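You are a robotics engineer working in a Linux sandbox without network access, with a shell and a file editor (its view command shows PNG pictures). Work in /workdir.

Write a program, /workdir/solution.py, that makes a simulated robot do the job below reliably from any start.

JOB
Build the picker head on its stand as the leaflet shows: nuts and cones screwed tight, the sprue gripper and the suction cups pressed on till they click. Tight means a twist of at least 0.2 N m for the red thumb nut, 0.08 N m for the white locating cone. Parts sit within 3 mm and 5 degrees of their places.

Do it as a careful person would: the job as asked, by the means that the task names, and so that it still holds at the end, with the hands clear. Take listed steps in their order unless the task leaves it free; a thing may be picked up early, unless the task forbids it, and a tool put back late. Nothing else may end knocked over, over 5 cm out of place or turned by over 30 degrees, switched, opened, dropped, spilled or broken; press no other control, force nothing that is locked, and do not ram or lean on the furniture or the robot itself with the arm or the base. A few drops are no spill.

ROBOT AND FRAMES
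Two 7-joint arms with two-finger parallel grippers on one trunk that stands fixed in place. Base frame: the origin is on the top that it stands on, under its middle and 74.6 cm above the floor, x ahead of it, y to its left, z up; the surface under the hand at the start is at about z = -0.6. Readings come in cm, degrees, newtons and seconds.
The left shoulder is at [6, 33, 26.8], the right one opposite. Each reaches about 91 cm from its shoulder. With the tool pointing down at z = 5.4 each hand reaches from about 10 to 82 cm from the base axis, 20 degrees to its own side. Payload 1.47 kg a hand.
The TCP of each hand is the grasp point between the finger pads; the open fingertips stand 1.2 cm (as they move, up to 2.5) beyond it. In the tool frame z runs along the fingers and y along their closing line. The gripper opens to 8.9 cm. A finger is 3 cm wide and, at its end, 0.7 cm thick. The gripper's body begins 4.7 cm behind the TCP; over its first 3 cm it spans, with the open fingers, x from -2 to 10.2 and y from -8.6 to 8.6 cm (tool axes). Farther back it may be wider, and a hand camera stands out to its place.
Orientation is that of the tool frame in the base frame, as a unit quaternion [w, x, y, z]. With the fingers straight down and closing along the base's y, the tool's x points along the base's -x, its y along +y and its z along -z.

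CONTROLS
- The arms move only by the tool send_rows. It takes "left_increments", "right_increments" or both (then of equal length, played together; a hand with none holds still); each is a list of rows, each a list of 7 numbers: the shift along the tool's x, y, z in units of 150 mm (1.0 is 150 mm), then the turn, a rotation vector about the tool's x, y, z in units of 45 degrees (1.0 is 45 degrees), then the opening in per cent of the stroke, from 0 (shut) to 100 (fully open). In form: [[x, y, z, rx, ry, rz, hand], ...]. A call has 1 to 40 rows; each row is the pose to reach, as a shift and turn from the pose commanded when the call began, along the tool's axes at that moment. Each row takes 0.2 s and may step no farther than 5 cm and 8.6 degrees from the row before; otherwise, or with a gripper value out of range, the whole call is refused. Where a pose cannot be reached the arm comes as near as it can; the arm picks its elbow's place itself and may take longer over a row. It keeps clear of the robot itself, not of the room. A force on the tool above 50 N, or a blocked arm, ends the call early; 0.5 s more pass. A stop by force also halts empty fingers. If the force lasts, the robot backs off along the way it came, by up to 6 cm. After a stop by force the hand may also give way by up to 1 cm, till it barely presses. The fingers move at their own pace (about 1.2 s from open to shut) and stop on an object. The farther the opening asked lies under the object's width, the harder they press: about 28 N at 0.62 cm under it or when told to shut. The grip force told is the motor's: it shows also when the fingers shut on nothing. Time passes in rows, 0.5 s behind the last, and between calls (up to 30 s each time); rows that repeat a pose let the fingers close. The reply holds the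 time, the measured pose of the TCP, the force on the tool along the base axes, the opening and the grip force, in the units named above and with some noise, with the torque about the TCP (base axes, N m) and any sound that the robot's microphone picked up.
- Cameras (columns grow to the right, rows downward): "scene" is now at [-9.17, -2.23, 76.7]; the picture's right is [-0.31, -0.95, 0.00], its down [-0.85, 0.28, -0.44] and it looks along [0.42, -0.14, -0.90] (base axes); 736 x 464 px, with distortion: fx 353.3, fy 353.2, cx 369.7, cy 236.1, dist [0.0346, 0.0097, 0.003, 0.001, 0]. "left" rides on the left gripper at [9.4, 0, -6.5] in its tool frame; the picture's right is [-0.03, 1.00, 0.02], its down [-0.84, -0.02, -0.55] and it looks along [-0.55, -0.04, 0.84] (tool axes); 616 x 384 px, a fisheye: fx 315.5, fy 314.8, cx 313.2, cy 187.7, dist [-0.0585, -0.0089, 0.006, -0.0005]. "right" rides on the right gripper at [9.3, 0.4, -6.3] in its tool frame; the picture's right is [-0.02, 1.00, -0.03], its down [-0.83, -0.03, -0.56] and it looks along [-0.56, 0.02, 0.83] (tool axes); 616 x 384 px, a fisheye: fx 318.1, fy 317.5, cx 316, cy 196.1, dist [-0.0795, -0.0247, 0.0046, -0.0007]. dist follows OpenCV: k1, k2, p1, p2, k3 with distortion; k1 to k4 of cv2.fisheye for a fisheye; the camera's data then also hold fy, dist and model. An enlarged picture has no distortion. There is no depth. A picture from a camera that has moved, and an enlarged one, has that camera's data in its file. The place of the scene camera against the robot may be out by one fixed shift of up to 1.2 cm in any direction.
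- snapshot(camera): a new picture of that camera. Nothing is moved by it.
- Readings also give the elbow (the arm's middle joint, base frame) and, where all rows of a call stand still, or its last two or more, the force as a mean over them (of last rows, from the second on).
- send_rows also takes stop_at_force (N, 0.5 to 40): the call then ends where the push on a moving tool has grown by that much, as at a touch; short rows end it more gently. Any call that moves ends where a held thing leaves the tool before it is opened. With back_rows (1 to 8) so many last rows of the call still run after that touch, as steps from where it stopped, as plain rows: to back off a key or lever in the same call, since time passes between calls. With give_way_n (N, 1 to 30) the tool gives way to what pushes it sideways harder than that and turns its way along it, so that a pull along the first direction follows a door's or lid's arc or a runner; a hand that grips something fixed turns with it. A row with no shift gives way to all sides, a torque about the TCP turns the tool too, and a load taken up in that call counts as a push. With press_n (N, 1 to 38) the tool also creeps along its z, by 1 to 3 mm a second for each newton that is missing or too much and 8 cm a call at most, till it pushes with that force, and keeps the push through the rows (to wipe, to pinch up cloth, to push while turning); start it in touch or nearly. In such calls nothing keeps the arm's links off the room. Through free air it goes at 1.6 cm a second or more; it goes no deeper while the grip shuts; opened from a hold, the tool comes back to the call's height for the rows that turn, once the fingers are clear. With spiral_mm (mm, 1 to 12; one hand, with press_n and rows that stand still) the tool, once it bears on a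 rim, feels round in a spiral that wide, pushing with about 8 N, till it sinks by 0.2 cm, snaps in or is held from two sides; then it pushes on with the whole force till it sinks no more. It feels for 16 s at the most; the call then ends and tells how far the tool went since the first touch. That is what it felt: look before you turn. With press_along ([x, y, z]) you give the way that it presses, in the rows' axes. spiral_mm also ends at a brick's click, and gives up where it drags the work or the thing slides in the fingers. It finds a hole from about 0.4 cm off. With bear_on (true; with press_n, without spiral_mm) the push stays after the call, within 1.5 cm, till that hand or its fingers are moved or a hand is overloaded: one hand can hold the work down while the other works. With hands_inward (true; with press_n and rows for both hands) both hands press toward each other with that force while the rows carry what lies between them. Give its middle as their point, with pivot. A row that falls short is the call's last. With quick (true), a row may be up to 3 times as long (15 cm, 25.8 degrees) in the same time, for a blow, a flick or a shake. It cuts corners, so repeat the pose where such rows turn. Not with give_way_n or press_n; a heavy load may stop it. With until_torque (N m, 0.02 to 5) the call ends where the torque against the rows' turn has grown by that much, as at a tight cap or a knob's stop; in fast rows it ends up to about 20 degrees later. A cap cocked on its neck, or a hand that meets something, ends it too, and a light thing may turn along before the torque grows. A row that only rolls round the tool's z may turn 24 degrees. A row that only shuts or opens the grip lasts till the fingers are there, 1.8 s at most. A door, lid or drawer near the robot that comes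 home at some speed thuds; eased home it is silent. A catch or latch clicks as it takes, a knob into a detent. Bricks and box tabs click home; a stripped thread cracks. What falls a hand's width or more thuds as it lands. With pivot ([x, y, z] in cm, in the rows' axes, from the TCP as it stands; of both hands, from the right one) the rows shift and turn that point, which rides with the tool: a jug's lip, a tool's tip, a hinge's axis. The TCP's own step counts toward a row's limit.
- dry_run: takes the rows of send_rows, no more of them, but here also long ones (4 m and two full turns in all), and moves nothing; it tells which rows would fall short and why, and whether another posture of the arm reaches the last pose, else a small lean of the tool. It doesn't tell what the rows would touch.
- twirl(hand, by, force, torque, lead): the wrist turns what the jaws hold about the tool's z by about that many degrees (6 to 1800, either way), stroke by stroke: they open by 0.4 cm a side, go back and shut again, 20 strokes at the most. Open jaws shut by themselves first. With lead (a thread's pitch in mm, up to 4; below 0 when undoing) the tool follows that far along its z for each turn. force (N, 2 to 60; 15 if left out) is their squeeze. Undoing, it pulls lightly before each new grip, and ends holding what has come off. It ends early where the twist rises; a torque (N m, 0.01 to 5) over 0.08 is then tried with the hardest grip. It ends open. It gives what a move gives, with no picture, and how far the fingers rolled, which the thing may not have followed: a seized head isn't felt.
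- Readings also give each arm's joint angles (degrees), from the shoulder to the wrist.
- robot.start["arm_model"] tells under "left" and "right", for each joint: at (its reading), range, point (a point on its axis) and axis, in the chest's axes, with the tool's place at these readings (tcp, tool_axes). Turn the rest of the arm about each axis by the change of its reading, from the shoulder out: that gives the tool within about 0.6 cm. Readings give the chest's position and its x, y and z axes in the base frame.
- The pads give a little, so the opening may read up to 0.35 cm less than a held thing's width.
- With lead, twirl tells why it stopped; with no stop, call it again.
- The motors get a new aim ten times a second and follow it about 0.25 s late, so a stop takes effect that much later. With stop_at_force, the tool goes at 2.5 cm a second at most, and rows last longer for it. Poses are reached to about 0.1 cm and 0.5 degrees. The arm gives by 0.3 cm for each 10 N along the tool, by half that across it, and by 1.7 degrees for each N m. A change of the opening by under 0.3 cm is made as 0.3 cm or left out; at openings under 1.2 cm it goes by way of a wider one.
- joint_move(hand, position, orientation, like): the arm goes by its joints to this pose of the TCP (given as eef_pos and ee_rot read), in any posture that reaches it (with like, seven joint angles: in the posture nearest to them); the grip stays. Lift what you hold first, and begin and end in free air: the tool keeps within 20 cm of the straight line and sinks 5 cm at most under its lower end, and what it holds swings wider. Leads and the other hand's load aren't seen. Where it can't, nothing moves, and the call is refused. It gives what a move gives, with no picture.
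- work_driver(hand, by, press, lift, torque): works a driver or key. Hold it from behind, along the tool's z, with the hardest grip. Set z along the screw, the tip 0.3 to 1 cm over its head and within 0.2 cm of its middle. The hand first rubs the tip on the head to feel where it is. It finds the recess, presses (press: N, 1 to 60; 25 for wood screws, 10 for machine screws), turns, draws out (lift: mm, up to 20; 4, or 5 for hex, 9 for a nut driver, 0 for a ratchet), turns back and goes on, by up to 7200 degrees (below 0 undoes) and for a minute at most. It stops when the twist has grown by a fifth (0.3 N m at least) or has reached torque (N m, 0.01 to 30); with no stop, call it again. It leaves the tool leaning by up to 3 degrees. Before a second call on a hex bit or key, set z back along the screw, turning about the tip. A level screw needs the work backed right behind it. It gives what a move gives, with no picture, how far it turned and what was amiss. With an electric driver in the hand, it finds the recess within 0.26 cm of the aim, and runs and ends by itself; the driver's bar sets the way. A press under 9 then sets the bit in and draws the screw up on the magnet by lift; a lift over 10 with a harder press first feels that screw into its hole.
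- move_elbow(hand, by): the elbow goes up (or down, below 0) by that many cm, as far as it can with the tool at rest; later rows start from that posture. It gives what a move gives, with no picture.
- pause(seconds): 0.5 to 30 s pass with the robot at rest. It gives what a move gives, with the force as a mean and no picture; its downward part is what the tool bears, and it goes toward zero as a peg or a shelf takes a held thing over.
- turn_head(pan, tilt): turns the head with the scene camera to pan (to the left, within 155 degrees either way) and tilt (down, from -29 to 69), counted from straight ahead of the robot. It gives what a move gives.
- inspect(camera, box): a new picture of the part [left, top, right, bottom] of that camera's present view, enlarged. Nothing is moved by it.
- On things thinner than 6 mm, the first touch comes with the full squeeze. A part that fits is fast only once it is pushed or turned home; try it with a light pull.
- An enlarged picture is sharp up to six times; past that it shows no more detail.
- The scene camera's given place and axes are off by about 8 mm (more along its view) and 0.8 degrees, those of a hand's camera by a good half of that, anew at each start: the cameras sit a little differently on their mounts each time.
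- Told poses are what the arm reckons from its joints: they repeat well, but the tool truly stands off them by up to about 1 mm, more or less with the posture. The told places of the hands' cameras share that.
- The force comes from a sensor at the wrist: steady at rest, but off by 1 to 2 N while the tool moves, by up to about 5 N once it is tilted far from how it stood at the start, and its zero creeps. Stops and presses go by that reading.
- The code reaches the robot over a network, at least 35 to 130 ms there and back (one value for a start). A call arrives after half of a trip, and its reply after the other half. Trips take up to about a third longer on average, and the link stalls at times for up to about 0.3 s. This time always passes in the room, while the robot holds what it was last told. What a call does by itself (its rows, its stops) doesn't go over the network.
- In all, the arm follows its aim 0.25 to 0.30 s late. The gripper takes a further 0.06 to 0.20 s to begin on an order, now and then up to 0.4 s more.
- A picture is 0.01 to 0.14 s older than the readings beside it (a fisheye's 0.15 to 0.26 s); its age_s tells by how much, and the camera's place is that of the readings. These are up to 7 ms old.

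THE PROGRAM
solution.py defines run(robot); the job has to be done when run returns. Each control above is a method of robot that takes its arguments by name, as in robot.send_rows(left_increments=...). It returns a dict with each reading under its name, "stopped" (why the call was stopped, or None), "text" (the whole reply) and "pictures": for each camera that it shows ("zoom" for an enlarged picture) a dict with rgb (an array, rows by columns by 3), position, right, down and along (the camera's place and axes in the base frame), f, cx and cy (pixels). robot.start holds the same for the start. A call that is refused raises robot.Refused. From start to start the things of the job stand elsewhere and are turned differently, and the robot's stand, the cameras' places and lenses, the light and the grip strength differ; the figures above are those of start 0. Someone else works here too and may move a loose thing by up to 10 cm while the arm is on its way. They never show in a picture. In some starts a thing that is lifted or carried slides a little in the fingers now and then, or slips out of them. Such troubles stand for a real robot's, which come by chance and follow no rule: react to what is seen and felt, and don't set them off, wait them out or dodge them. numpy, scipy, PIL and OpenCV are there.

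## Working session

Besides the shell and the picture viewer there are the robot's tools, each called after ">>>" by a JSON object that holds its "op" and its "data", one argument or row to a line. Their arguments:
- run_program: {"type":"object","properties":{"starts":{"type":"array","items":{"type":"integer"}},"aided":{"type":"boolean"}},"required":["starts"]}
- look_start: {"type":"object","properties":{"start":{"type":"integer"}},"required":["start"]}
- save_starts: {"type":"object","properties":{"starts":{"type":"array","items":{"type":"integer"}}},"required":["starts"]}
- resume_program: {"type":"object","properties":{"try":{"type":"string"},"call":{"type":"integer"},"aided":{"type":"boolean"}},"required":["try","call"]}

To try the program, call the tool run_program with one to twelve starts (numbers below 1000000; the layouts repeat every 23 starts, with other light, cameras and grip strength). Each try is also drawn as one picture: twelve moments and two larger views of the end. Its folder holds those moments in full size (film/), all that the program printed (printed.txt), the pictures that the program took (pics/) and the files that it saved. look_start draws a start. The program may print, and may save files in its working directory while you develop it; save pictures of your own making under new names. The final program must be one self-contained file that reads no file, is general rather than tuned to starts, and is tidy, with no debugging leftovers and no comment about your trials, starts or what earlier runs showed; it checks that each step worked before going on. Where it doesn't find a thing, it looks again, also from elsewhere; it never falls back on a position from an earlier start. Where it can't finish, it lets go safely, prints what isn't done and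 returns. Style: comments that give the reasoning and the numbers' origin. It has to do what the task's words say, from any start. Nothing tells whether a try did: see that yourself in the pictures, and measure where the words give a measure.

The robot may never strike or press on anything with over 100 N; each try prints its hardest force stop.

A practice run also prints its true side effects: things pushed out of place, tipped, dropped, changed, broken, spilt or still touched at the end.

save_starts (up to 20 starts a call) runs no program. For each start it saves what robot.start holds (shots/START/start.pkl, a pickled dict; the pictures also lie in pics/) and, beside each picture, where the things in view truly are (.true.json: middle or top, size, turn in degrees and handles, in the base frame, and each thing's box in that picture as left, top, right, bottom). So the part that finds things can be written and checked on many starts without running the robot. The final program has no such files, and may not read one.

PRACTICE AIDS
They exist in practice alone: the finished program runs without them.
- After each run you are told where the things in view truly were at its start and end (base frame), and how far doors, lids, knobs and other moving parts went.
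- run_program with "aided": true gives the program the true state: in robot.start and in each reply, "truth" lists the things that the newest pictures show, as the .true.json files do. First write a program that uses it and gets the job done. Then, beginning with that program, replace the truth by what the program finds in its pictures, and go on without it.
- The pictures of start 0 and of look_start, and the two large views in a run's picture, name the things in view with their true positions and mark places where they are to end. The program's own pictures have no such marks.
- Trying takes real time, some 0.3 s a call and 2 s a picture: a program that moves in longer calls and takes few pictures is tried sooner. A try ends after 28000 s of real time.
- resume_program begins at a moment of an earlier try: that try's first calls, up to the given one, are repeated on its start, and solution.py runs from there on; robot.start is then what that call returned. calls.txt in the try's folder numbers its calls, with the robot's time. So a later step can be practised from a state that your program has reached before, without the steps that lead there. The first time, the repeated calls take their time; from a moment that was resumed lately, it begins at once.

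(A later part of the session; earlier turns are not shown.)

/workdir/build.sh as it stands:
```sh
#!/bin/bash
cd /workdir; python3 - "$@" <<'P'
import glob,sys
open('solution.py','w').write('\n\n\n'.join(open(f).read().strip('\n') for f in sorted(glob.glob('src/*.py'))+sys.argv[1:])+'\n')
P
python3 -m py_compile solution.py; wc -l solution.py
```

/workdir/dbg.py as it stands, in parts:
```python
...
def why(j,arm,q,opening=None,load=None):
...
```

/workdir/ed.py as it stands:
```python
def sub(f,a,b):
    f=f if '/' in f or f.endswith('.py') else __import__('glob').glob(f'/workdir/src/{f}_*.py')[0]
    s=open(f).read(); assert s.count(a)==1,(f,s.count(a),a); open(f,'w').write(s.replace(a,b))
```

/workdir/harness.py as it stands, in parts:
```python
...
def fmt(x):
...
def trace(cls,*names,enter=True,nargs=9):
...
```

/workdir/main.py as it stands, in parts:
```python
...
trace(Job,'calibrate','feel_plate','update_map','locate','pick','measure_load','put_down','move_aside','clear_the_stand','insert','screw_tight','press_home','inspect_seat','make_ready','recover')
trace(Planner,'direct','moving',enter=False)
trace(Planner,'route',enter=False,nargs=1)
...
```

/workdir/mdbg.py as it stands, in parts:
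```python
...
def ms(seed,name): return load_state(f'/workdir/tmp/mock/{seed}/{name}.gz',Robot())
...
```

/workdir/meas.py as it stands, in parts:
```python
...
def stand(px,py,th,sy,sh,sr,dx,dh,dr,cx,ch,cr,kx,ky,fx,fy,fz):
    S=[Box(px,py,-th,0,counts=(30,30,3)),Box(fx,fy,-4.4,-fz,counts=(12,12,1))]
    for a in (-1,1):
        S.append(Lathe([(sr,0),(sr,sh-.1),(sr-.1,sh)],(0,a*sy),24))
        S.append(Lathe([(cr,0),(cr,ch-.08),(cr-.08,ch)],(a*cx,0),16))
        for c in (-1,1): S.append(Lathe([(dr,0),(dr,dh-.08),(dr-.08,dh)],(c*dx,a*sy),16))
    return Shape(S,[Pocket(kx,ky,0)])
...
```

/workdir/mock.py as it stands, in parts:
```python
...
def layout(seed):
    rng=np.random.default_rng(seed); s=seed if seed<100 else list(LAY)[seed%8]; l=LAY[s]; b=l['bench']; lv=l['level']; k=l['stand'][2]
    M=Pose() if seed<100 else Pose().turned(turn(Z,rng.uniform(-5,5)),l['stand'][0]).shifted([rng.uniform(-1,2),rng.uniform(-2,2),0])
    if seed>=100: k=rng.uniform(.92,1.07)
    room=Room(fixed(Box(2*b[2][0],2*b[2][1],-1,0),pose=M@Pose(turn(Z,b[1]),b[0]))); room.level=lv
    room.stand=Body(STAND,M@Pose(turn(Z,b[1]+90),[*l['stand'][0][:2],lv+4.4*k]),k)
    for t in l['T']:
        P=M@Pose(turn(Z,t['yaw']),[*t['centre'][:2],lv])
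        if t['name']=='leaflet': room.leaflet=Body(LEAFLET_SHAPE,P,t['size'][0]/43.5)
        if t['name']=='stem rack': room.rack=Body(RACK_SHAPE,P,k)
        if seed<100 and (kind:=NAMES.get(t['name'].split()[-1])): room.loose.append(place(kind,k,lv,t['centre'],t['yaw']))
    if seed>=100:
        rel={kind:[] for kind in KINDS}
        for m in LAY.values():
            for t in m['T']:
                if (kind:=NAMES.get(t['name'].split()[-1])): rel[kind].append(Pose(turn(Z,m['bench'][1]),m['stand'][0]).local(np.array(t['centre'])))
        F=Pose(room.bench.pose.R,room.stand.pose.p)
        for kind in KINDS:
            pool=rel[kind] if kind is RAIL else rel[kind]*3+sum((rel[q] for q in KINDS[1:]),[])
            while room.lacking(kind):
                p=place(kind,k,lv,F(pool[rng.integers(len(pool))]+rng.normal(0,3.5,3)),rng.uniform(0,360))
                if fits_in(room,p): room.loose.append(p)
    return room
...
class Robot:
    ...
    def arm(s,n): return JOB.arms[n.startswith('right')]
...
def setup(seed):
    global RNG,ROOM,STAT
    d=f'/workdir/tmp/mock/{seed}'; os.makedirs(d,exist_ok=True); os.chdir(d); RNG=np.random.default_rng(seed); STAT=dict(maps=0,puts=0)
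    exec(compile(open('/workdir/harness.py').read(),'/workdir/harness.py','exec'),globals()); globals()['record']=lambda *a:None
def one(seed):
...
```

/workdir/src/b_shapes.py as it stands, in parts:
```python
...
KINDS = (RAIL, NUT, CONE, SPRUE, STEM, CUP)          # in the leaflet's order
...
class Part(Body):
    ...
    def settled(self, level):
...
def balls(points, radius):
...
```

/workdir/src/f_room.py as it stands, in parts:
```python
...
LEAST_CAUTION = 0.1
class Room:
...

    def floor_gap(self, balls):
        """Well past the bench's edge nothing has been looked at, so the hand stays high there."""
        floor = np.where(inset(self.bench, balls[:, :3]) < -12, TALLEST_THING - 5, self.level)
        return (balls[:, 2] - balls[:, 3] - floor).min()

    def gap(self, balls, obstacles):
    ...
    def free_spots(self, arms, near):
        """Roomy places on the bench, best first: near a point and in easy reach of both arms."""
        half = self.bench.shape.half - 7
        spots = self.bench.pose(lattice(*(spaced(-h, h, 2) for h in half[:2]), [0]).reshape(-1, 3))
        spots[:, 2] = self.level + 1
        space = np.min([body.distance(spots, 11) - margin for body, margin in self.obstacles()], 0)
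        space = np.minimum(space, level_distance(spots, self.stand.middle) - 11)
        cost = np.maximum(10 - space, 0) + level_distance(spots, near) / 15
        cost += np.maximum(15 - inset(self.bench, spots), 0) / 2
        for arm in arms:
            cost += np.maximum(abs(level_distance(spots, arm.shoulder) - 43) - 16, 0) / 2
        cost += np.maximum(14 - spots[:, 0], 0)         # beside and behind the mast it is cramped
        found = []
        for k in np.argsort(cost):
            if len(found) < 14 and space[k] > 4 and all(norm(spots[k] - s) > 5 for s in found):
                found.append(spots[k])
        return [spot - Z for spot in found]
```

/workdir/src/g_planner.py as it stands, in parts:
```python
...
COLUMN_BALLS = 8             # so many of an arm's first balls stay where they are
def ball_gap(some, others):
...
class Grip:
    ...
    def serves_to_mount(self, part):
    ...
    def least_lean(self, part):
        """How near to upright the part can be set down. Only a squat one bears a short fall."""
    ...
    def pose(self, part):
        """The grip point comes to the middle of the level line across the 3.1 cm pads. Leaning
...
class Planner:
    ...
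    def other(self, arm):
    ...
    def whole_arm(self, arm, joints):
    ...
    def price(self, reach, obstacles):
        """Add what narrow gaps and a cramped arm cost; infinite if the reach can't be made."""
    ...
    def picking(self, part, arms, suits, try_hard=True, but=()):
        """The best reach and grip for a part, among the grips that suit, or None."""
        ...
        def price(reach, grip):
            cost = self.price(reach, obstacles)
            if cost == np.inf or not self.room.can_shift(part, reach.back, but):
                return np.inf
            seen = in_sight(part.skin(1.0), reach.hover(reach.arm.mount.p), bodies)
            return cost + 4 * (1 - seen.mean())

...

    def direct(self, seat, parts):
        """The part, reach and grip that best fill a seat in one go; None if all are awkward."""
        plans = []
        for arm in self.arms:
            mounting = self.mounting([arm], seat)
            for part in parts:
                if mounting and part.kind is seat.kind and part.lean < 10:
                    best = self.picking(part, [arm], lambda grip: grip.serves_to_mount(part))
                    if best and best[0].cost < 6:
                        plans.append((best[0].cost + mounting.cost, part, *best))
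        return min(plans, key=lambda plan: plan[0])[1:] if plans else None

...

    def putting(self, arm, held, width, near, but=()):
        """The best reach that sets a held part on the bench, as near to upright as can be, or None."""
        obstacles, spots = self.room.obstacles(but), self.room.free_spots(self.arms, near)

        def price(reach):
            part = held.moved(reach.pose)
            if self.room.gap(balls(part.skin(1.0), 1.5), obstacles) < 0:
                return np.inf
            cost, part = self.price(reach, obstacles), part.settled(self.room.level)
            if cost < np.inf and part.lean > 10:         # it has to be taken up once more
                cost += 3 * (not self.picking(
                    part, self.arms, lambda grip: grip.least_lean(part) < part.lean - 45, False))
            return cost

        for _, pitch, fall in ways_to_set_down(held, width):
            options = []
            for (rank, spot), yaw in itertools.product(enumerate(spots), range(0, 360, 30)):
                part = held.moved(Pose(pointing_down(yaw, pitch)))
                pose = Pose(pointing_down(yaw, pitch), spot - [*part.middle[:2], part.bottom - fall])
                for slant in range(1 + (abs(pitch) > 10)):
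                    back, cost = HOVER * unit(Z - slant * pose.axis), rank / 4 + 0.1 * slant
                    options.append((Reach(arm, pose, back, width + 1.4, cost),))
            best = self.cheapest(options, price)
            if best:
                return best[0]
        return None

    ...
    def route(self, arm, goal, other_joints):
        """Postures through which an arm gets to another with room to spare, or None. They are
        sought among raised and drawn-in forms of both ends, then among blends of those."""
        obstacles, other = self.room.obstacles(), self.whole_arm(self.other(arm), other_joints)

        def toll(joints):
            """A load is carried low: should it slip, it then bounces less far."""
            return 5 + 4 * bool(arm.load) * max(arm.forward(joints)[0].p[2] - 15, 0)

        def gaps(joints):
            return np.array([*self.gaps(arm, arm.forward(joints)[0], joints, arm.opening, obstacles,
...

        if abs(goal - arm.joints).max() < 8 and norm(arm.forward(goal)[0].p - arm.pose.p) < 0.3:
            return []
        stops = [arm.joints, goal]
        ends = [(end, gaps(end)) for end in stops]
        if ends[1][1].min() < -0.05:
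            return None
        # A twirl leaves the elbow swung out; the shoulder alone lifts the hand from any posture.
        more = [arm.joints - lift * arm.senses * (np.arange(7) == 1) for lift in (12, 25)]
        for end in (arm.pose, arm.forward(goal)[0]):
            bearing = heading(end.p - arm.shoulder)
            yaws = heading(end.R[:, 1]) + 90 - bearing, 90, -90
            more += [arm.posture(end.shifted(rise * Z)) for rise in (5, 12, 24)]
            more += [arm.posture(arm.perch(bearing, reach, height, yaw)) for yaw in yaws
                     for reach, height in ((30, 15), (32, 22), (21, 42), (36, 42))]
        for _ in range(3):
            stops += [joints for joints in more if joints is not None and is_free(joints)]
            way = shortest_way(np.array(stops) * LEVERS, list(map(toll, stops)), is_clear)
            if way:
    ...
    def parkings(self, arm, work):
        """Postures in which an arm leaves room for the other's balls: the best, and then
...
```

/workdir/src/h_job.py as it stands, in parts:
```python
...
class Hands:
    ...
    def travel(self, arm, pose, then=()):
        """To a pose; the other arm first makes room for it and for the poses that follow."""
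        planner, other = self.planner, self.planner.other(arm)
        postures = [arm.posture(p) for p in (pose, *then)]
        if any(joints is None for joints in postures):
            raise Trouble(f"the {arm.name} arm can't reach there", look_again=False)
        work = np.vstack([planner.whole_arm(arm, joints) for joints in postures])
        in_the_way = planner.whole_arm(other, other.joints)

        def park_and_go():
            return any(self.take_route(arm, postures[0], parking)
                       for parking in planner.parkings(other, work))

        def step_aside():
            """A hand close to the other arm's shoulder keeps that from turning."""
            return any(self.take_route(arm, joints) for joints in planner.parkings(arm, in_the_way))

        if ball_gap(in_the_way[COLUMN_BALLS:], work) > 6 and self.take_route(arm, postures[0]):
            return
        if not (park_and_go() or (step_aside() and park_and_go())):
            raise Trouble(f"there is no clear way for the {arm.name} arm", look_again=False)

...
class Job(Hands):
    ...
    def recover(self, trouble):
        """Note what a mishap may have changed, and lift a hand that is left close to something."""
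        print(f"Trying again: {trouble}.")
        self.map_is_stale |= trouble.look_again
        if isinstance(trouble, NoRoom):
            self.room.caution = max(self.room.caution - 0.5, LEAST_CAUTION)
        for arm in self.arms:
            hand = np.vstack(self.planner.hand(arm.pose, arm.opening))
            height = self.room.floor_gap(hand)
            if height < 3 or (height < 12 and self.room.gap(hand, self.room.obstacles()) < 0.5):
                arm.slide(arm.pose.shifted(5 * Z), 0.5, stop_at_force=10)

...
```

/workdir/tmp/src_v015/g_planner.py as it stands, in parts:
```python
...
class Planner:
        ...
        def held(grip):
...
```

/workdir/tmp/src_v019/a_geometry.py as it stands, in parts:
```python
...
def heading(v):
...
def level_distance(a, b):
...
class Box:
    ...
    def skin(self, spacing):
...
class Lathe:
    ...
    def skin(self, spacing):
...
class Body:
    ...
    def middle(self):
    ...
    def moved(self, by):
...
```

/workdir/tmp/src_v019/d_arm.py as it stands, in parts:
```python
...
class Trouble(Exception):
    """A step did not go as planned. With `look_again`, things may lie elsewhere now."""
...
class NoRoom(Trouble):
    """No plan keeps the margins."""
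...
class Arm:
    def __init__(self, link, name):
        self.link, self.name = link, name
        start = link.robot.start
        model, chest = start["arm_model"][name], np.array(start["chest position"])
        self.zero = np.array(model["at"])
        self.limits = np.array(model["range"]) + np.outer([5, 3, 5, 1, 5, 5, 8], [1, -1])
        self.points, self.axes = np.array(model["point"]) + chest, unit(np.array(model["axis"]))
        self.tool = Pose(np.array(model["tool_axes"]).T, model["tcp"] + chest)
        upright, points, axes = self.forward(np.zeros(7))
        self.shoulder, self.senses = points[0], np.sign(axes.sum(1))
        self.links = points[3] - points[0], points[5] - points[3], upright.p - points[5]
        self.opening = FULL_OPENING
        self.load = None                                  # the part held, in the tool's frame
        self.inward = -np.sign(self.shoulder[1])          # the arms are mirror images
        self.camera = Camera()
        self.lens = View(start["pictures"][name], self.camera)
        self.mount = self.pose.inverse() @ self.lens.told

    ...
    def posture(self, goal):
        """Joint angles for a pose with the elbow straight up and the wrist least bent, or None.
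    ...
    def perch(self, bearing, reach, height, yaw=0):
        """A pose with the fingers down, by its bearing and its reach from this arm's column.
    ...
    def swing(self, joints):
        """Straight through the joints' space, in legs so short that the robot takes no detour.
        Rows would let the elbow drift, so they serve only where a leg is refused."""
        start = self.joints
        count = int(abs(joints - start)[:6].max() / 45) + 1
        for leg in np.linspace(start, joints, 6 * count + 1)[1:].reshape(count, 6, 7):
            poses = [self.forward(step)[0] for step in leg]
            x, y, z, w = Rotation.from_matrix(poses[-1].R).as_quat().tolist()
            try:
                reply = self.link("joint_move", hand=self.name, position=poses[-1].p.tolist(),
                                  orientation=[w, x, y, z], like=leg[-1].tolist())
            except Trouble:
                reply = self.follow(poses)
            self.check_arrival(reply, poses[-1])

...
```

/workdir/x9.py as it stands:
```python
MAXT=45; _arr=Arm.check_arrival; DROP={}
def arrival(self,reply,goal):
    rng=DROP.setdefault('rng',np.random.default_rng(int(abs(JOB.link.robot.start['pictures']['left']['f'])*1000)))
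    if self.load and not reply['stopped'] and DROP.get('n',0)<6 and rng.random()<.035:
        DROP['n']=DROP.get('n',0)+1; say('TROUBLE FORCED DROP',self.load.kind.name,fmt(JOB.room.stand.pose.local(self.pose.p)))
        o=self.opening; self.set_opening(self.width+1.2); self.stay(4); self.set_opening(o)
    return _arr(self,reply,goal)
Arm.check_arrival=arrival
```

```bash
cd /workdir && cat mdbg.py dbg.py; ls tmp/mock/2
```

```text
__name__='__main__'
import sys; ARGS=sys.argv[1:]; sys.argv[1:]=[]
exec(open('/workdir/mock.py').read()); setup(99); os.chdir('/workdir')
exec(open('/workdir/dbg.py').read())
def ms(seed,name): return load_state(f'/workdir/tmp/mock/{seed}/{name}.gz',Robot())
def plan(j,poses=(),S=8,half=30,c=None):
    """top view"""
    c=j.room.stand.middle if c is None else np.array(c); im=np.full((2*half*S,2*half*S,3),255,np.uint8); px=lambda p:(int((half-(p[1]-c[1]))*S),int((half-(p[0]-c[0]))*S))
    for b in j.room.bodies():
        col={RAIL:(150,150,150),NUT:(0,0,255),CONE:(0,160,0),SPRUE:(0,120,200),STEM:(0,200,220),CUP:(255,0,0)}.get(getattr(b,'kind',0),(60,60,60))
        for s in b.shape.solids:
            P=b.point(s.skin(.5))
            if P[:,2].min()<50: cv2.polylines(im,[cv2.convexHull(np.array([px(p) for p in P]))],1,col,1,cv2.LINE_AA)
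    for T,o in poses:
        for g in j.planner.hand(T,o):
            for p in g: cv2.circle(im,px(p),0,(255,0,255),-1)
    return im
import sys
def use(run):
    sys.argv[1:]=[run]; exec(open('/workdir/replay.py').read(),globals())
def st(run,name):
    import os
    p=f'/workdir/runs/{run}/{name}.gz'; return load_state(p if os.path.exists(p) else f'/workdir/runs/{run}/replay/{name}.gz')
def why(j,arm,q,opening=None,load=None):
    pl=j.planner; o=pl.other(arm); T=arm.forward(q)[0]; f,p=pl.hand(T,opening or arm.opening); g=arm.balls(q); G=dict(fing=f,palm=p,up=g[1],fore=g[2],wrist=g[3]); out=[]
    if load: G['load']=balls(load.moved(T).skin(.6),0)
    for n,b in G.items():
        for ob,m in j.room.obstacles():
            v=j.room.gap(b,[(ob,m)])
            if v<1.5 and v<j.room.gap(b,[]): out.append(f"{n}-{'clutter' if isinstance(ob,Clutter) else fmt(ob)}:{v:.1f}")
        for w,v in dict(wall=j.room.gap(b,[]),floor=j.room.floor_gap(b),other=ball_gap(b,pl.whole_arm(o,o.joints))).items():
            if v<1.5: out.append(f'{n}-{w}:{v:.1f}')
        if n in('fing','palm','load'):
            for w,x in zip(('col','up','fore'),g):
                if ball_gap(b,x)<1.5: out.append(f'{n}-{w}:{ball_gap(b,x):.1f}')
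    return out
def wide_views(j,run,upto=1e9,frm=0):
    """Fisheye views of a run, with the job's cameras."""
    out=[];n=-1;rd={};keep=j.link.readings
    for c,a,r in records('/workdir/runs/'+run):
        if isinstance(r,str): continue
        n+=1; rd={**rd,**r}
        if n>upto: break
        if c=='snapshot' and a['camera']!='scene' and n>=frm:
            j.link.readings=rd; v=j.view(decode(r)['pictures'][a['camera']],j.arms[a['camera']=='right'].camera); v.n=n; v.truth=r.get('truth'); out.append(v)
    j.link.readings=keep; return out
def readings(run,upto):
    n=-1;rd={}
    for c,a,r in records('/workdir/runs/'+run):
        if isinstance(r,str): continue
        n+=1; rd={**rd,**r}
        if n>=upto: return rd
f0.gz
f1.gz
f2.gz
f3.gz
f4.gz
f5.gz
f6.gz
fits.pkl
log.txt
rec.pkl
t342.gz
t343.gz
```

```bash
cd /workdir && cat > tmp/u1.py <<'E'
exec(open('/workdir/mdbg.py').read())
j=ms(2,'t342'); reach=j.args[0]; arm=reach.arm; pl=j.planner; o=pl.other(arm)
print(fmt(reach),fmt(arm.pose),fmt(arm.joints),'other',fmt(o.pose),fmt(o.joints))
q=[arm.posture(p) for p in (reach.hover,reach.pose)]; print(q[0],why(j,arm,q[0]),why(j,arm,arm.joints), why(j,o,o.joints))
work=np.vstack([pl.whole_arm(arm,x) for x in q])
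print('gap',ball_gap(pl.whole_arm(o,o.joints)[COLUMN_BALLS:],work))
for p in pl.parkings(o,work): print('park',fmt(p),pl.route(arm,q[0],p) is not None)
for b in range(-165,61,15):
    p=o.posture(o.perch(o.inward*b,40,40,0)); print(b,round(ball_gap(pl.whole_arm(o,p)[COLUMN_BALLS:],work),1),why(j,o,p))
E
python3 tmp/u1.py
```

```text
L[24.90 -19.00 5.08]y0p0o4.1c0.3 [22.80 -19.00 9.75]y-180p63 [93 33 0 110 -71 71 140] other [26.00 1.64 40.00]y150p-0 [60 -14 0 103 -0 91 90]
[  70.03   22.45    0.    105.82    0.     51.73 -109.97] ['fore-other:-2.9', 'wrist-other:-1.5'] ['fing-gripper@[24.90 -19.00 3.10]/0:1.0'] []
gap -3.5290371834224112
park [30 -14 0 103 0 91 -0] False
-165 11.3 ['fing-wall:-17.6', 'palm-wall:-25.2', 'fore-wall:-3.9', 'wrist-wall:-18.5']
-150 11.0 ['fing-wall:-20.9', 'palm-wall:-30.0', 'fore-wall:-6.2', 'wrist-wall:-22.5']
-135 10.8 ['fing-wall:-21.3', 'palm-wall:-31.4', 'fore-wall:-7.0', 'wrist-wall:-23.9']
-120 9.1 ['fing-wall:-20.9', 'palm-wall:-30.1', 'fore-wall:-6.2', 'wrist-wall:-22.5']
-105 7.4 ['fing-wall:-17.6', 'palm-wall:-25.4', 'fore-wall:-4.0', 'wrist-wall:-18.5']
-90 6.2 ['fing-wall:-11.8', 'palm-wall:-17.6', 'fore-wall:-0.4', 'wrist-wall:-12.1']
-75 4.9 ['fing-wall:-12.7', 'palm-wall:-20.2', 'fore-wall:1.0', 'wrist-wall:-13.6']
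-60 4.2 ['fing-wall:-15.9', 'palm-wall:-25.0', 'fore-wall:-1.2', 'wrist-wall:-17.5']
-45 3.1 ['fing-wall:-16.4', 'palm-wall:-26.4', 'fore-wall:-2.0', 'wrist-wall:-18.9']
-30 2.9 ['fing-wall:-15.9', 'palm-wall:-25.1', 'up-other:0.3', 'fore-wall:-1.2', 'wrist-wall:-17.5']
-15 3.7 ['fing-wall:-12.7', 'palm-wall:-20.4', 'up-other:-1.0', 'fore-wall:1.0', 'wrist-wall:-13.6']
0 5.2 ['fing-wall:-6.8', 'palm-wall:-12.7', 'up-other:-1.4', 'wrist-wall:-7.2']
15 7.1 ['fing-wall:1.0', 'palm-wall:-2.5', 'up-other:-1.2', 'wrist-wall:1.1']
30 7.0 ['up-other:-0.3']
45 2.0 ['up-other:0.6']
60 -4.9 []
```

```bash
cd /workdir && awk '/FILL 6/{f=1} f' tmp/mock/2/log.txt | grep "route\|TROUBLE\|approach" | head -24 | cut -c1-260
```

```text
   > approach L[32.35 -22.29 2.56]y-10p-27o4.1c1.0
    < route L = ([65 -20 0 105 0 95 -90] [71 19 0 100 -31 51 -101] [70 29 0 105 -39 38 -90])
    < route R = ([30 -14 0 103 0 91 -0])
   > approach L[22.80 -19.00 3.15]y-180p63o4.1c0.6
    < route L = None
    < route L = ([71 19 0 100 -31 52 -101] [64 -28 0 157 -0 51 -90] [-75 -14 -0 103 0 91 0])
    < route L = ([-64 6 -0 101 -1 104 33] [-32 -2 -0 98 1 120 38] [-9 10 0 117 -16 85 65] [24 -39 -0 150 1 65 57] [66 -47 0 158 9 77 97] [72 -28 0 157 -0 51 90] [93 32 0 110 -70 71 140])
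    < route R = ([60 -14 0 103 -0 91 90])
 > approach L[24.90 -19.00 5.08]y0p0o4.1c0.3
  < route L = None
  < route L = None
  < route L = None
  < route L = None
 ! approach TROUBLE there is no clear way for the left arm
 > approach L[24.90 -19.00 5.08]y-180p0o4.1c2.3
  < route L = None
  < route L = None
  < route L = None
  < route L = None
 ! approach TROUBLE there is no clear way for the left arm
   > approach R[24.90 -18.57 4.82]y-90p-27o3.5c1.2
    < route R = ([52 -19 0 155 -18 67 -28])
    < route L = ([83 4 0 133 -62 63 143] [83 -22 -0 136 8 134 115] [50 -64 0 104 3 113 87] [-75 -14 -0 103 0 91 0])
   > approach R[23.50 -17.17 4.82]y-90p-27o3.5c0.4
```

```bash
cd /workdir && cat > tmp/u1.py <<'E'
exec(open('/workdir/mdbg.py').read())
j=ms(2,'t342'); reach=j.args[0]; arm=reach.arm; pl=j.planner; o=pl.other(arm)
q=[arm.posture(p) for p in (reach.hover,reach.pose)]
work=np.vstack([pl.whole_arm(arm,x) for x in q+[arm.joints]])
for r,h in((26,40),(21,42),(20,50),(24,60),(16,60)):
  for b in range(-165,61,15):
    for yaw in (0,90,-90):
      p=o.posture(o.perch(o.inward*b,r,h,yaw))
      if p is not None and not why(j,o,p): print(r,h,b,yaw,fmt(p),round(ball_gap(pl.whole_arm(o,p)[COLUMN_BALLS:],work),1))
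E
python3 tmp/u1.py
```

```text
24 60 60 0 [60 -18 0 67 0 131 0] 2.1
24 60 60 90 [60 -18 0 67 0 131 -90] 2.1
24 60 60 -90 [60 -18 0 67 -0 131 90] 2.1
16 60 -90 90 [-90 -30 -0 74 0 136 -90] 3.5
16 60 -75 90 [-75 -30 -0 74 -0 136 -90] 3.3
16 60 60 0 [60 -30 0 74 0 136 0] 2.1
16 60 60 90 [60 -30 0 74 -0 136 -90] 2.1
16 60 60 -90 [60 -30 0 74 0 136 90] 2.1
```

```bash
cd /workdir && PYTHONPATH=. python3 - <<'E'
from ed import sub
sub('g','''            cost, part = self.price(reach, obstacles), part.settled(self.room.level)
            if cost < np.inf and part.lean > 10:         # it has to be taken up once more
                cost += 3 * (not self.picking(
                    part, self.arms, lambda grip: grip.least_lean(part) < part.lean - 45, False))
            return cost
''','''            cost = self.price(reach, obstacles)
            return cost + 3 * (cost < np.inf and not self.is_handy(part.settled(self.room.level)))
''')
sub('g','''    def putting(self, arm, held, width, near, but=()):
''','''    def is_handy(self, part):
        """Whether a part is easily brought on: to a seat if it stands, or else nearer to upright."""
        if part.lean < 10:
            return bool(self.direct(self.room.next_seat(part.kind), [part], False))
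        return bool(self.picking(
            part, self.arms, lambda grip: grip.least_lean(part) < part.lean - 45, False))

    def putting(self, arm, held, width, near, but=()):
''')
sub('g','def direct(self, seat, parts):','def direct(self, seat, parts, try_hard=True):')
sub('g','''                    best = self.picking(part, [arm], lambda grip: grip.serves_to_mount(part))
''','''                    best = self.picking(part, [arm], lambda grip: grip.serves_to_mount(part), try_hard)
''')
sub('f','''    def floor_gap(self, balls):
''','''    def next_seat(self, kind):
        return self.seat(kind, kind.seats[sum(part.kind is kind for part in self.built)])

    def floor_gap(self, balls):
''')
sub('f','''"""Roomy places on the bench, best first: near a point and in easy reach of both arms."""''',
 '''"""Roomy places on the bench, best first: on the way from a point to the stand, and in
        easy reach of both arms."""''')
sub('f','''        space = np.minimum(space, level_distance(spots, self.stand.middle) - 11)
        cost = np.maximum(10 - space, 0) + level_distance(spots, near) / 15
''','''        to_stand = level_distance(spots, self.stand.middle)
        space = np.minimum(space, to_stand - 11)
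        cost = np.maximum(10 - space, 0) + (level_distance(spots, near) + to_stand) / 15
''')
sub('g','''        more = [arm.joints - lift * arm.senses * (np.arange(7) == 1) for lift in (12, 25)]
''','''        more = [arm.joints - lift * arm.senses * (np.arange(7) == 1) for lift in (12, 25)]
        more += arm.trail[-8:]
''')
sub('g','''        sought among raised and drawn-in forms of both ends, then among blends of those."""''',
'''        sought on the way it came and among raised and drawn-in forms of both ends, then among
        blends of those."""''')
sub('d','''        self.load = None                                  # the part held, in the tool's frame
''','''        self.load = None                                  # the part held, in the tool's frame
        self.trail = []                                   # the postures that it has swung from
''')
sub('d','''        start = self.joints
        count = int(''','''        start = self.joints
        self.trail.append(start)
        count = int(''')
sub('h','''        for kind in KINDS:
            for place in kind.seats:
                seat = self.room.seat(kind, place)
''','''        for kind in KINDS:
            for _ in kind.seats:
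                seat = self.room.next_seat(kind)
''')
sub('harness.py',"trace(Planner,'direct','moving',enter=False)","trace(Planner,'direct','moving','nudging',enter=False)")
E
./build.sh; (python3 mock.py 2 4 10 100 103 & python3 mock.py 104 105 106 108 110; wait)
```

```text
2478 solution.py
104 built 15 97s 622 6 1 {'no part that is needed can be taken.': 1}
105 built 15 79s 560 3 0 
106 built 8 85s 516 9 1 {"the cup stem's seat is out of reach.": 1, 'there is no clear way for the left arm.': 7, 'too many troubles': 1}
2 built 15 394s 670 10 0 {'there is no clear way for the left arm.': 1}
108 built 15 229s 722 12 0 
4 built 15 138s 684 7 0 
Still running in the background as job /tmp/bash_jobs.1000/19f13ca2fa9b (pid 7520).Traceback (most recent call last):
  File "<stdin>", line 61, in <module>
  File "/workdir/ed.py", line 3, in sub
    s=open(f).read(); assert s.count(a)==1,(f,s.count(a),a); open(f,'w').write(s.replace(a,b))
                             ^^^^^^^^^^^^^
AssertionError: ('harness.py', 0, "trace(Planner,'direct','moving',enter=False)")
```

```bash
cd /workdir && grep -n "trace(Planner" harness.py; awk '/FILL 8/{f=1} f' tmp/mock/106/log.txt | grep -v "joint_move\|rows\|dry_run\|measure_load" | head -60 | cut -c1-220; tail -3 tmp/mock/10/log.txt tmp/mock/110/log.txt | cut -c1-200
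```

```text
=== FILL 8 stem@[14.24 -25.05 6.28]/0 call 463
> recover the cup stem's seat is out of reach
> update_map 
< direct stem@[14.24 -25.05 6.28]/0 (stem@[16.25 -38.72 2.33]/0 stem@[-3.45 -54.86 2.33]/0 stem@[20.26 -47.62 2.33]/0) = None
> make_ready (stem@[16.25 -38.72 2.33]/0 stem@[-3.45 -54.86 2.33]/0 stem@[20.26 -47.62 2.33]/0)
 > move_aside stem@[16.25 -38.72 2.33]/0
   < direct stem@[14.24 -25.05 6.28]/0 (stem@[17.00 3.24 2.33]/0) False = (stem@[17.00 3.24 2.33]/0 L[17.00 3.24 5.15]y75p0o3.1c0.5 G(75,0,0.0))
   < direct stem@[14.24 -25.05 6.28]/0 (stem@[17.00 3.24 2.33]/0) False = (stem@[17.00 3.24 2.33]/0 L[17.00 3.24 5.15]y75p0o3.1c0.5 G(75,0,0.0))
   < direct stem@[14.24 -25.05 6.28]/0 (stem@[17.00 3.24 2.33]/0) False = (stem@[17.00 3.24 2.33]/0 L[17.00 3.24 5.15]y75p0o3.1c0.5 G(75,0,0.0))
   < direct stem@[14.24 -25.05 6.28]/0 (stem@[17.00 3.24 2.33]/0) False = (stem@[17.00 3.24 2.33]/0 L[17.00 3.24 5.15]y75p0o3.1c0.5 G(75,0,0.0))
  < moving stem@[16.25 -38.72 2.33]/0 = (L[16.65 -38.49 4.77]y-150p-15o3.1c1.3 G(210,-15,0.0))
  > pick stem@[16.25 -38.72 2.33]/0 L[16.65 -38.49 4.77]y-150p-15o3.1c1.3 G(210,-15,0.0)
   > approach L[16.65 -38.49 4.77]y-150p-15o3.1c1.3
    < route L = ([76 14 0 110 -0 56 -15] [77 58 0 49 15 69 102])
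    < route R = ([45 -14 0 103 -0 91 0])
   > locate L stem@[16.25 -38.72 2.33]/0
   < locate  = stem@[16.17 -38.81 2.33]/0
  > put_down L
   < direct stem@[14.24 -25.05 6.28]/0 (stem@[17.00 3.24 2.33]/0) False = (stem@[17.00 3.24 2.33]/0 L[17.00 3.24 5.15]y75p0o3.1c0.5 G(75,0,0.0))
   < direct stem@[14.24 -25.05 6.28]/0 (stem@[17.00 3.24 2.33]/0) False = (stem@[17.00 3.24 2.33]/0 L[17.00 3.24 5.15]y75p0o3.1c0.5 G(75,0,0.0))
   < direct stem@[14.24 -25.05 6.28]/0 (stem@[17.00 3.24 2.33]/0) False = (stem@[17.00 3.24 2.33]/0 L[17.00 3.24 5.15]y75p0o3.1c0.5 G(75,0,0.0))
   < direct stem@[14.24 -25.05 6.28]/0 (stem@[17.00 3.24 2.33]/0) False = (stem@[17.00 3.24 2.33]/0 L[17.00 3.24 5.15]y75p0o3.1c0.5 G(75,0,0.0))
   > approach L[17.39 3.01 4.77]y150p-15o3.1c0.0
    < route L = None
    < route L = ([70 47 -0 73 16 56 71] [63 0 -0 112 -3 95 -3] [64 -9 0 145 10 57 28])
    < route R = None
    < route L = ([64 -15 0 141 9 66 29] [64 -9 0 145 10 57 28])
    < route R = ([-15 -14 -0 103 -0 91 0])
 < move_aside  = True
< direct stem@[14.24 -25.05 6.28]/0 (stem@[-3.45 -54.86 2.33]/0 stem@[20.26 -47.62 2.33]/0 stem@[17.00 3.24 2.33]/0) = (stem@[17.00 3.24 2.33]/0 L[17.00 3.24 5.15]y75p0o3.1c0.5 G(75,0,0.0))
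> pick stem@[17.00 3.24 2.33]/0 L[17.00 3.24 5.15]y75p0o3.1c0.5 G(75,0,0.0)
 > approach L[17.00 3.24 5.15]y75p0o3.1c0.5
  < route L = ([70 -20 0 156 -0 44 -35])
 > locate L stem@[17.00 3.24 2.33]/0
 < locate  = stem@[17.03 3.25 2.33]/0
> insert L stem@[14.24 -25.05 6.28]/0
 > approach L[14.24 -25.05 9.11]y-105p0o2.7c7.7
  < route L = None
  < route L = ([-75 -14 -0 103 0 91 0])
  < route L = None
 ! approach TROUBLE there is no clear way for the left arm
> recover there is no clear way for the left arm
> put_down L
 < direct stem@[14.24 -25.05 6.28]/0 (stem@[18.95 5.21 2.33]/0) False = (stem@[18.95 5.21 2.33]/0 L[18.95 5.21 5.15]y90p0o3.1c0.6 G(90,0,0.0))
 < direct stem@[14.24 -25.05 6.28]/0 (stem@[18.95 5.21 2.33]/0) False = (stem@[18.95 5.21 2.33]/0 L[18.95 5.21 5.15]y90p0o3.1c0.6 G(90,0,0.0))
 < direct stem@[14.24 -25.05 6.28]/0 (stem@[18.95 5.21 2.33]/0) False = (stem@[18.95 5.21 2.33]/0 L[18.95 5.21 5.15]y90p0o3.1c0.6 G(90,0,0.0))
 < direct stem@[14.24 -25.05 6.28]/0 (stem@[18.95 5.21 2.33]/0) False = (stem@[18.95 5.21 2.33]/0 L[18.95 5.21 5.15]y90p0o3.1c0.6 G(90,0,0.0))
 < direct stem@[14.24 -25.05 6.28]/0 (stem@[18.95 5.21 2.33]/0) False = (stem@[18.95 5.21 2.33]/0 L[18.95 5.21 5.15]y90p0o3.1c0.6 G(90,0,0.0))
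 < direct stem@[14.24 -25.05 6.28]/0 (stem@[18.95 5.21 2.33]/0) False = (stem@[18.95 5.21 2.33]/0 L[18.95 5.21 5.15]y90p0o3.1c0.6 G(90,0,0.0))
 < direct stem@[14.24 -25.05 6.28]/0 (stem@[18.95 5.21 2.33]/0) False = (stem@[18.95 5.21 2.33]/0 L[18.95 5.21 5.15]y90p0o3.1c0.6 G(90,0,0.0))
 < direct stem@[14.24 -25.05 6.28]/0 (stem@[18.95 5.21 2.33]/0) False = (stem@[18.95 5.21 2.33]/0 L[18.95 5.21 5.15]y90p0o3.1c0.6 G(90,0,0.0))
 < direct stem@[14.24 -25.05 6.28]/0 (stem@[18.95 5.21 2.33]/0) False = (stem@[18.95 5.21 2.33]/0 L[18.95 5.21 5.15]y90p0o3.1c0.6 G(90,0,0.0))
 < direct stem@[14.24 -25.05 6.28]/0 (stem@[18.95 5.21 2.33]/0) False = (stem@[18.95 5.21 2.33]/0 L[18.95 5.21 5.15]y90p0o3.1c0.6 G(90,0,0.0))
 < direct stem@[14.24 -25.05 6.28]/0 (stem@[18.95 5.21 2.33]/0) False = (stem@[18.95 5.21 2.33]/0 L[18.95 5.21 5.15]y90p0o3.1c0.6 G(90,0,0.0))
 < direct stem@[14.24 -25.05 6.28]/0 (stem@[22.86 11.12 2.33]/0) False = (stem@[22.86 11.12 2.33]/0 L[22.86 11.12 5.15]y15p0o3.1c1.1 G(15,0,0.0))
 < direct stem@[14.24 -25.05 6.28]/0 (stem@[22.86 11.12 2.33]/0) False = (stem@[22.86 11.12 2.33]/0 L[22.86 11.12 5.15]y15p0o3.1c1.1 G(15,0,0.0))
 < direct stem@[14.24 -25.05 6.28]/0 (stem@[22.86 11.12 2.33]/0) False = (stem@[22.86 11.12 2.33]/0 L[22.86 11.12 5.15]y15p0o3.1c1.1 G(15,0,0.0))
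 < direct stem@[14.24 -25.05 6.28]/0 (stem@[22.86 11.12 2.33]/0) False = (stem@[22.86 11.12 2.33]/0 L[22.86 11.12 5.15]y15p0o3.1c1.1 G(15,0,0.0))
 < direct stem@[14.24 -25.05 6.28]/0 (stem@[22.86 11.12 2.33]/0) False = (stem@[22.86 11.12 2.33]/0 L[22.86 11.12 5.15]y15p0o3.1c1.1 G(15,0,0.0))
 < direct stem@[14.24 -25.05 6.28]/0 (stem@[22.86 11.12 2.33]/0) False = (stem@[22.86 11.12 2.33]/0 L[22.86 11.12 5.15]y15p0o3.1c1.1 G(15,0,0.0))tail: option used in invalid context -- 3
```

```bash
cd /workdir && cat /tmp/bash_jobs.1000/19f13ca2fa9b/stdout | tail -5; for s in 10 110; do tail -n 3 tmp/mock/$s/log.txt | cut -c1-200; grep -c "False" tmp/mock/$s/log.txt; done; kill -- -$(cat /tmp/bash_jobs.1000/19f13ca2fa9b/pid); grep -n "MAXT" harness.py main.py; wc -l harness.py main.py; grep "False" tmp/mock/2/log.txt | cut -c1-100 | sort | uniq -c | sort -rn | head
```

```text
2 built 15 394s 670 10 0 {'there is no clear way for the left arm.': 1}
108 built 15 229s 722 12 0 
4 built 15 138s 684 7 0 
110 built 15 123s 605 6 0 
10 built 15 97s 667 7 0 
 . 666 joint_move L [17.59 -3.93 30.41] F [0, 0, 0] w 8.9 20 [73 -18 0 123 0 75 28] ['']
< go_to_any  = True
. 667 rows R 1 [34.28 -61.27 40.00] F [0, 0, 0] w 8.9 20 ['']
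44
 < route R = ([68 -32 0 134 -0 78 113])
 . 605 joint_move R [17.67 -3.55 30.37] F [0, 0, 0] w 8.9 20 [68 -32 0 134 -0 78 113] ['']
< go_to_any  = True
60
main.py:20:_recover=Job.recover; TROUBLES=[]; MAXT=6
main.py:23:    if len(TROUBLES)>MAXT: raise Enough
  75 harness.py
  34 main.py
 109 total
     24     < direct stem@[24.06 5.78 6.11]/0 (stem@[23.50 -14.80 1.88]/0) False = (stem@[23.50 -14.80 1.88]
     20    < direct cup@[27.94 24.02 8.93]/0 (cup@[23.50 -17.60 0.68]/0) False = (cup@[23.50 -17.60 0.68]/0 
     18    < direct cup@[16.88 12.96 8.93]/0 (cup@[27.70 -21.80 0.68]/0) False = (cup@[27.70 -21.80 0.68]/0 
     16    < direct cup@[16.88 12.96 8.93]/0 (cup@[23.50 -17.60 0.68]/0) False = (cup@[23.50 -17.60 0.68]/0 
     14    < direct cup@[35.12 16.84 8.93]/0 (cup@[29.10 -20.40 0.68]/0) False = (cup@[29.10 -20.40 0.68]/0 
     10    < direct cup@[27.94 24.02 8.93]/0 (cup@[27.70 -21.80 0.68]/0) False = (cup@[27.70 -21.80 0.68]/0 
      9    < direct cup@[16.88 12.96 8.93]/0 (cup@[23.50 -12.00 0.68]/0) False = (cup@[23.50 -12.00 0.68]/0 
      8    < direct nut@[22.41 18.49 7.01]/0 (nut@[43.10 13.20 0.25]/0) False = (nut@[43.10 13.20 0.25]/0 R[
      8    < direct cone@[29.29 18.19 7.54]/0 (cone@[44.50 20.20 2.89]/0) False = (cone@[44.50 20.20 2.89]/0
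      8    < direct cone@[22.71 11.61 7.54]/0 (cone@[44.50 25.80 2.89]/0) False = (cone@[44.50 25.80 2.89]/0
```

```bash
cd /workdir && PYTHONPATH=. python3 - <<'E'
from ed import sub
sub('g','''        def price(reach):
            part = held.moved(reach.pose)
            if self.room.gap(balls(part.skin(1.0), 1.5), obstacles) < 0:
                return np.inf
            cost = self.price(reach, obstacles)
            return cost + 3 * (cost < np.inf and not self.is_handy(part.settled(self.room.level)))
''','''        handy = {}

        def price(reach):
            part = held.moved(reach.pose)
            if self.room.gap(balls(part.skin(1.0), 1.5), obstacles) < 0:
                return np.inf
            cost, part = self.price(reach, obstacles), part.settled(self.room.level)
            lie = (*part.middle.round(), part.spins_freely or round(heading(reach.pose.R[:, 1])))
            if cost < np.inf and lie not in handy:
                handy[lie] = self.is_handy(part)
            return cost + 3 * (not handy.get(lie))
''')
sub('g','''self.room.free_spots(self.arms, near)

        handy''','''self.room.free_spots(self.arms, near)
        handy''')
sub('h','''raise Trouble(f"there is no clear way for''','''raise NoRoom(f"there is no clear way for''')
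sub('h','max(self.room.caution - 0.5, LEAST_CAUTION)','max(round(self.room.caution - 0.3, 1), LEAST_CAUTION)')
sub('main.py',"trace(Planner,'direct','moving',enter=False)","trace(Planner,'direct','moving','nudging',enter=False)")
sub('main.py',"MAXT=6","MAXT=16")
E
./build.sh; (python3 mock.py 2 106 & python3 mock.py 100 103 111; wait)
```

```text
2482 solution.py
100 built 15 146s 712 10 1 {'the locating cone needs another grip.': 1, 'no part that is needed can be taken.': 1}
2 built 15 221s 670 10 0 {'there is no clear way for the left arm.': 1}
103 built 15 80s 573 4 0 
106 built 15 83s 735 9 4 {"the cup stem's seat is out of reach.": 2, "the suction cup's seat is out of reach.": 2}
111 built 15 81s 640 8 0 
```

```bash
cd /workdir && ./build.sh harness.py main.py x9.py && rm -rf tmp/src_v021 && cp -r src tmp/src_v021 && df -h . | tail -1 && du -sh runs
```

```text
2605 solution.py
/dev/vda        252G  7.6G   74G  10% /
5.2G	runs
```

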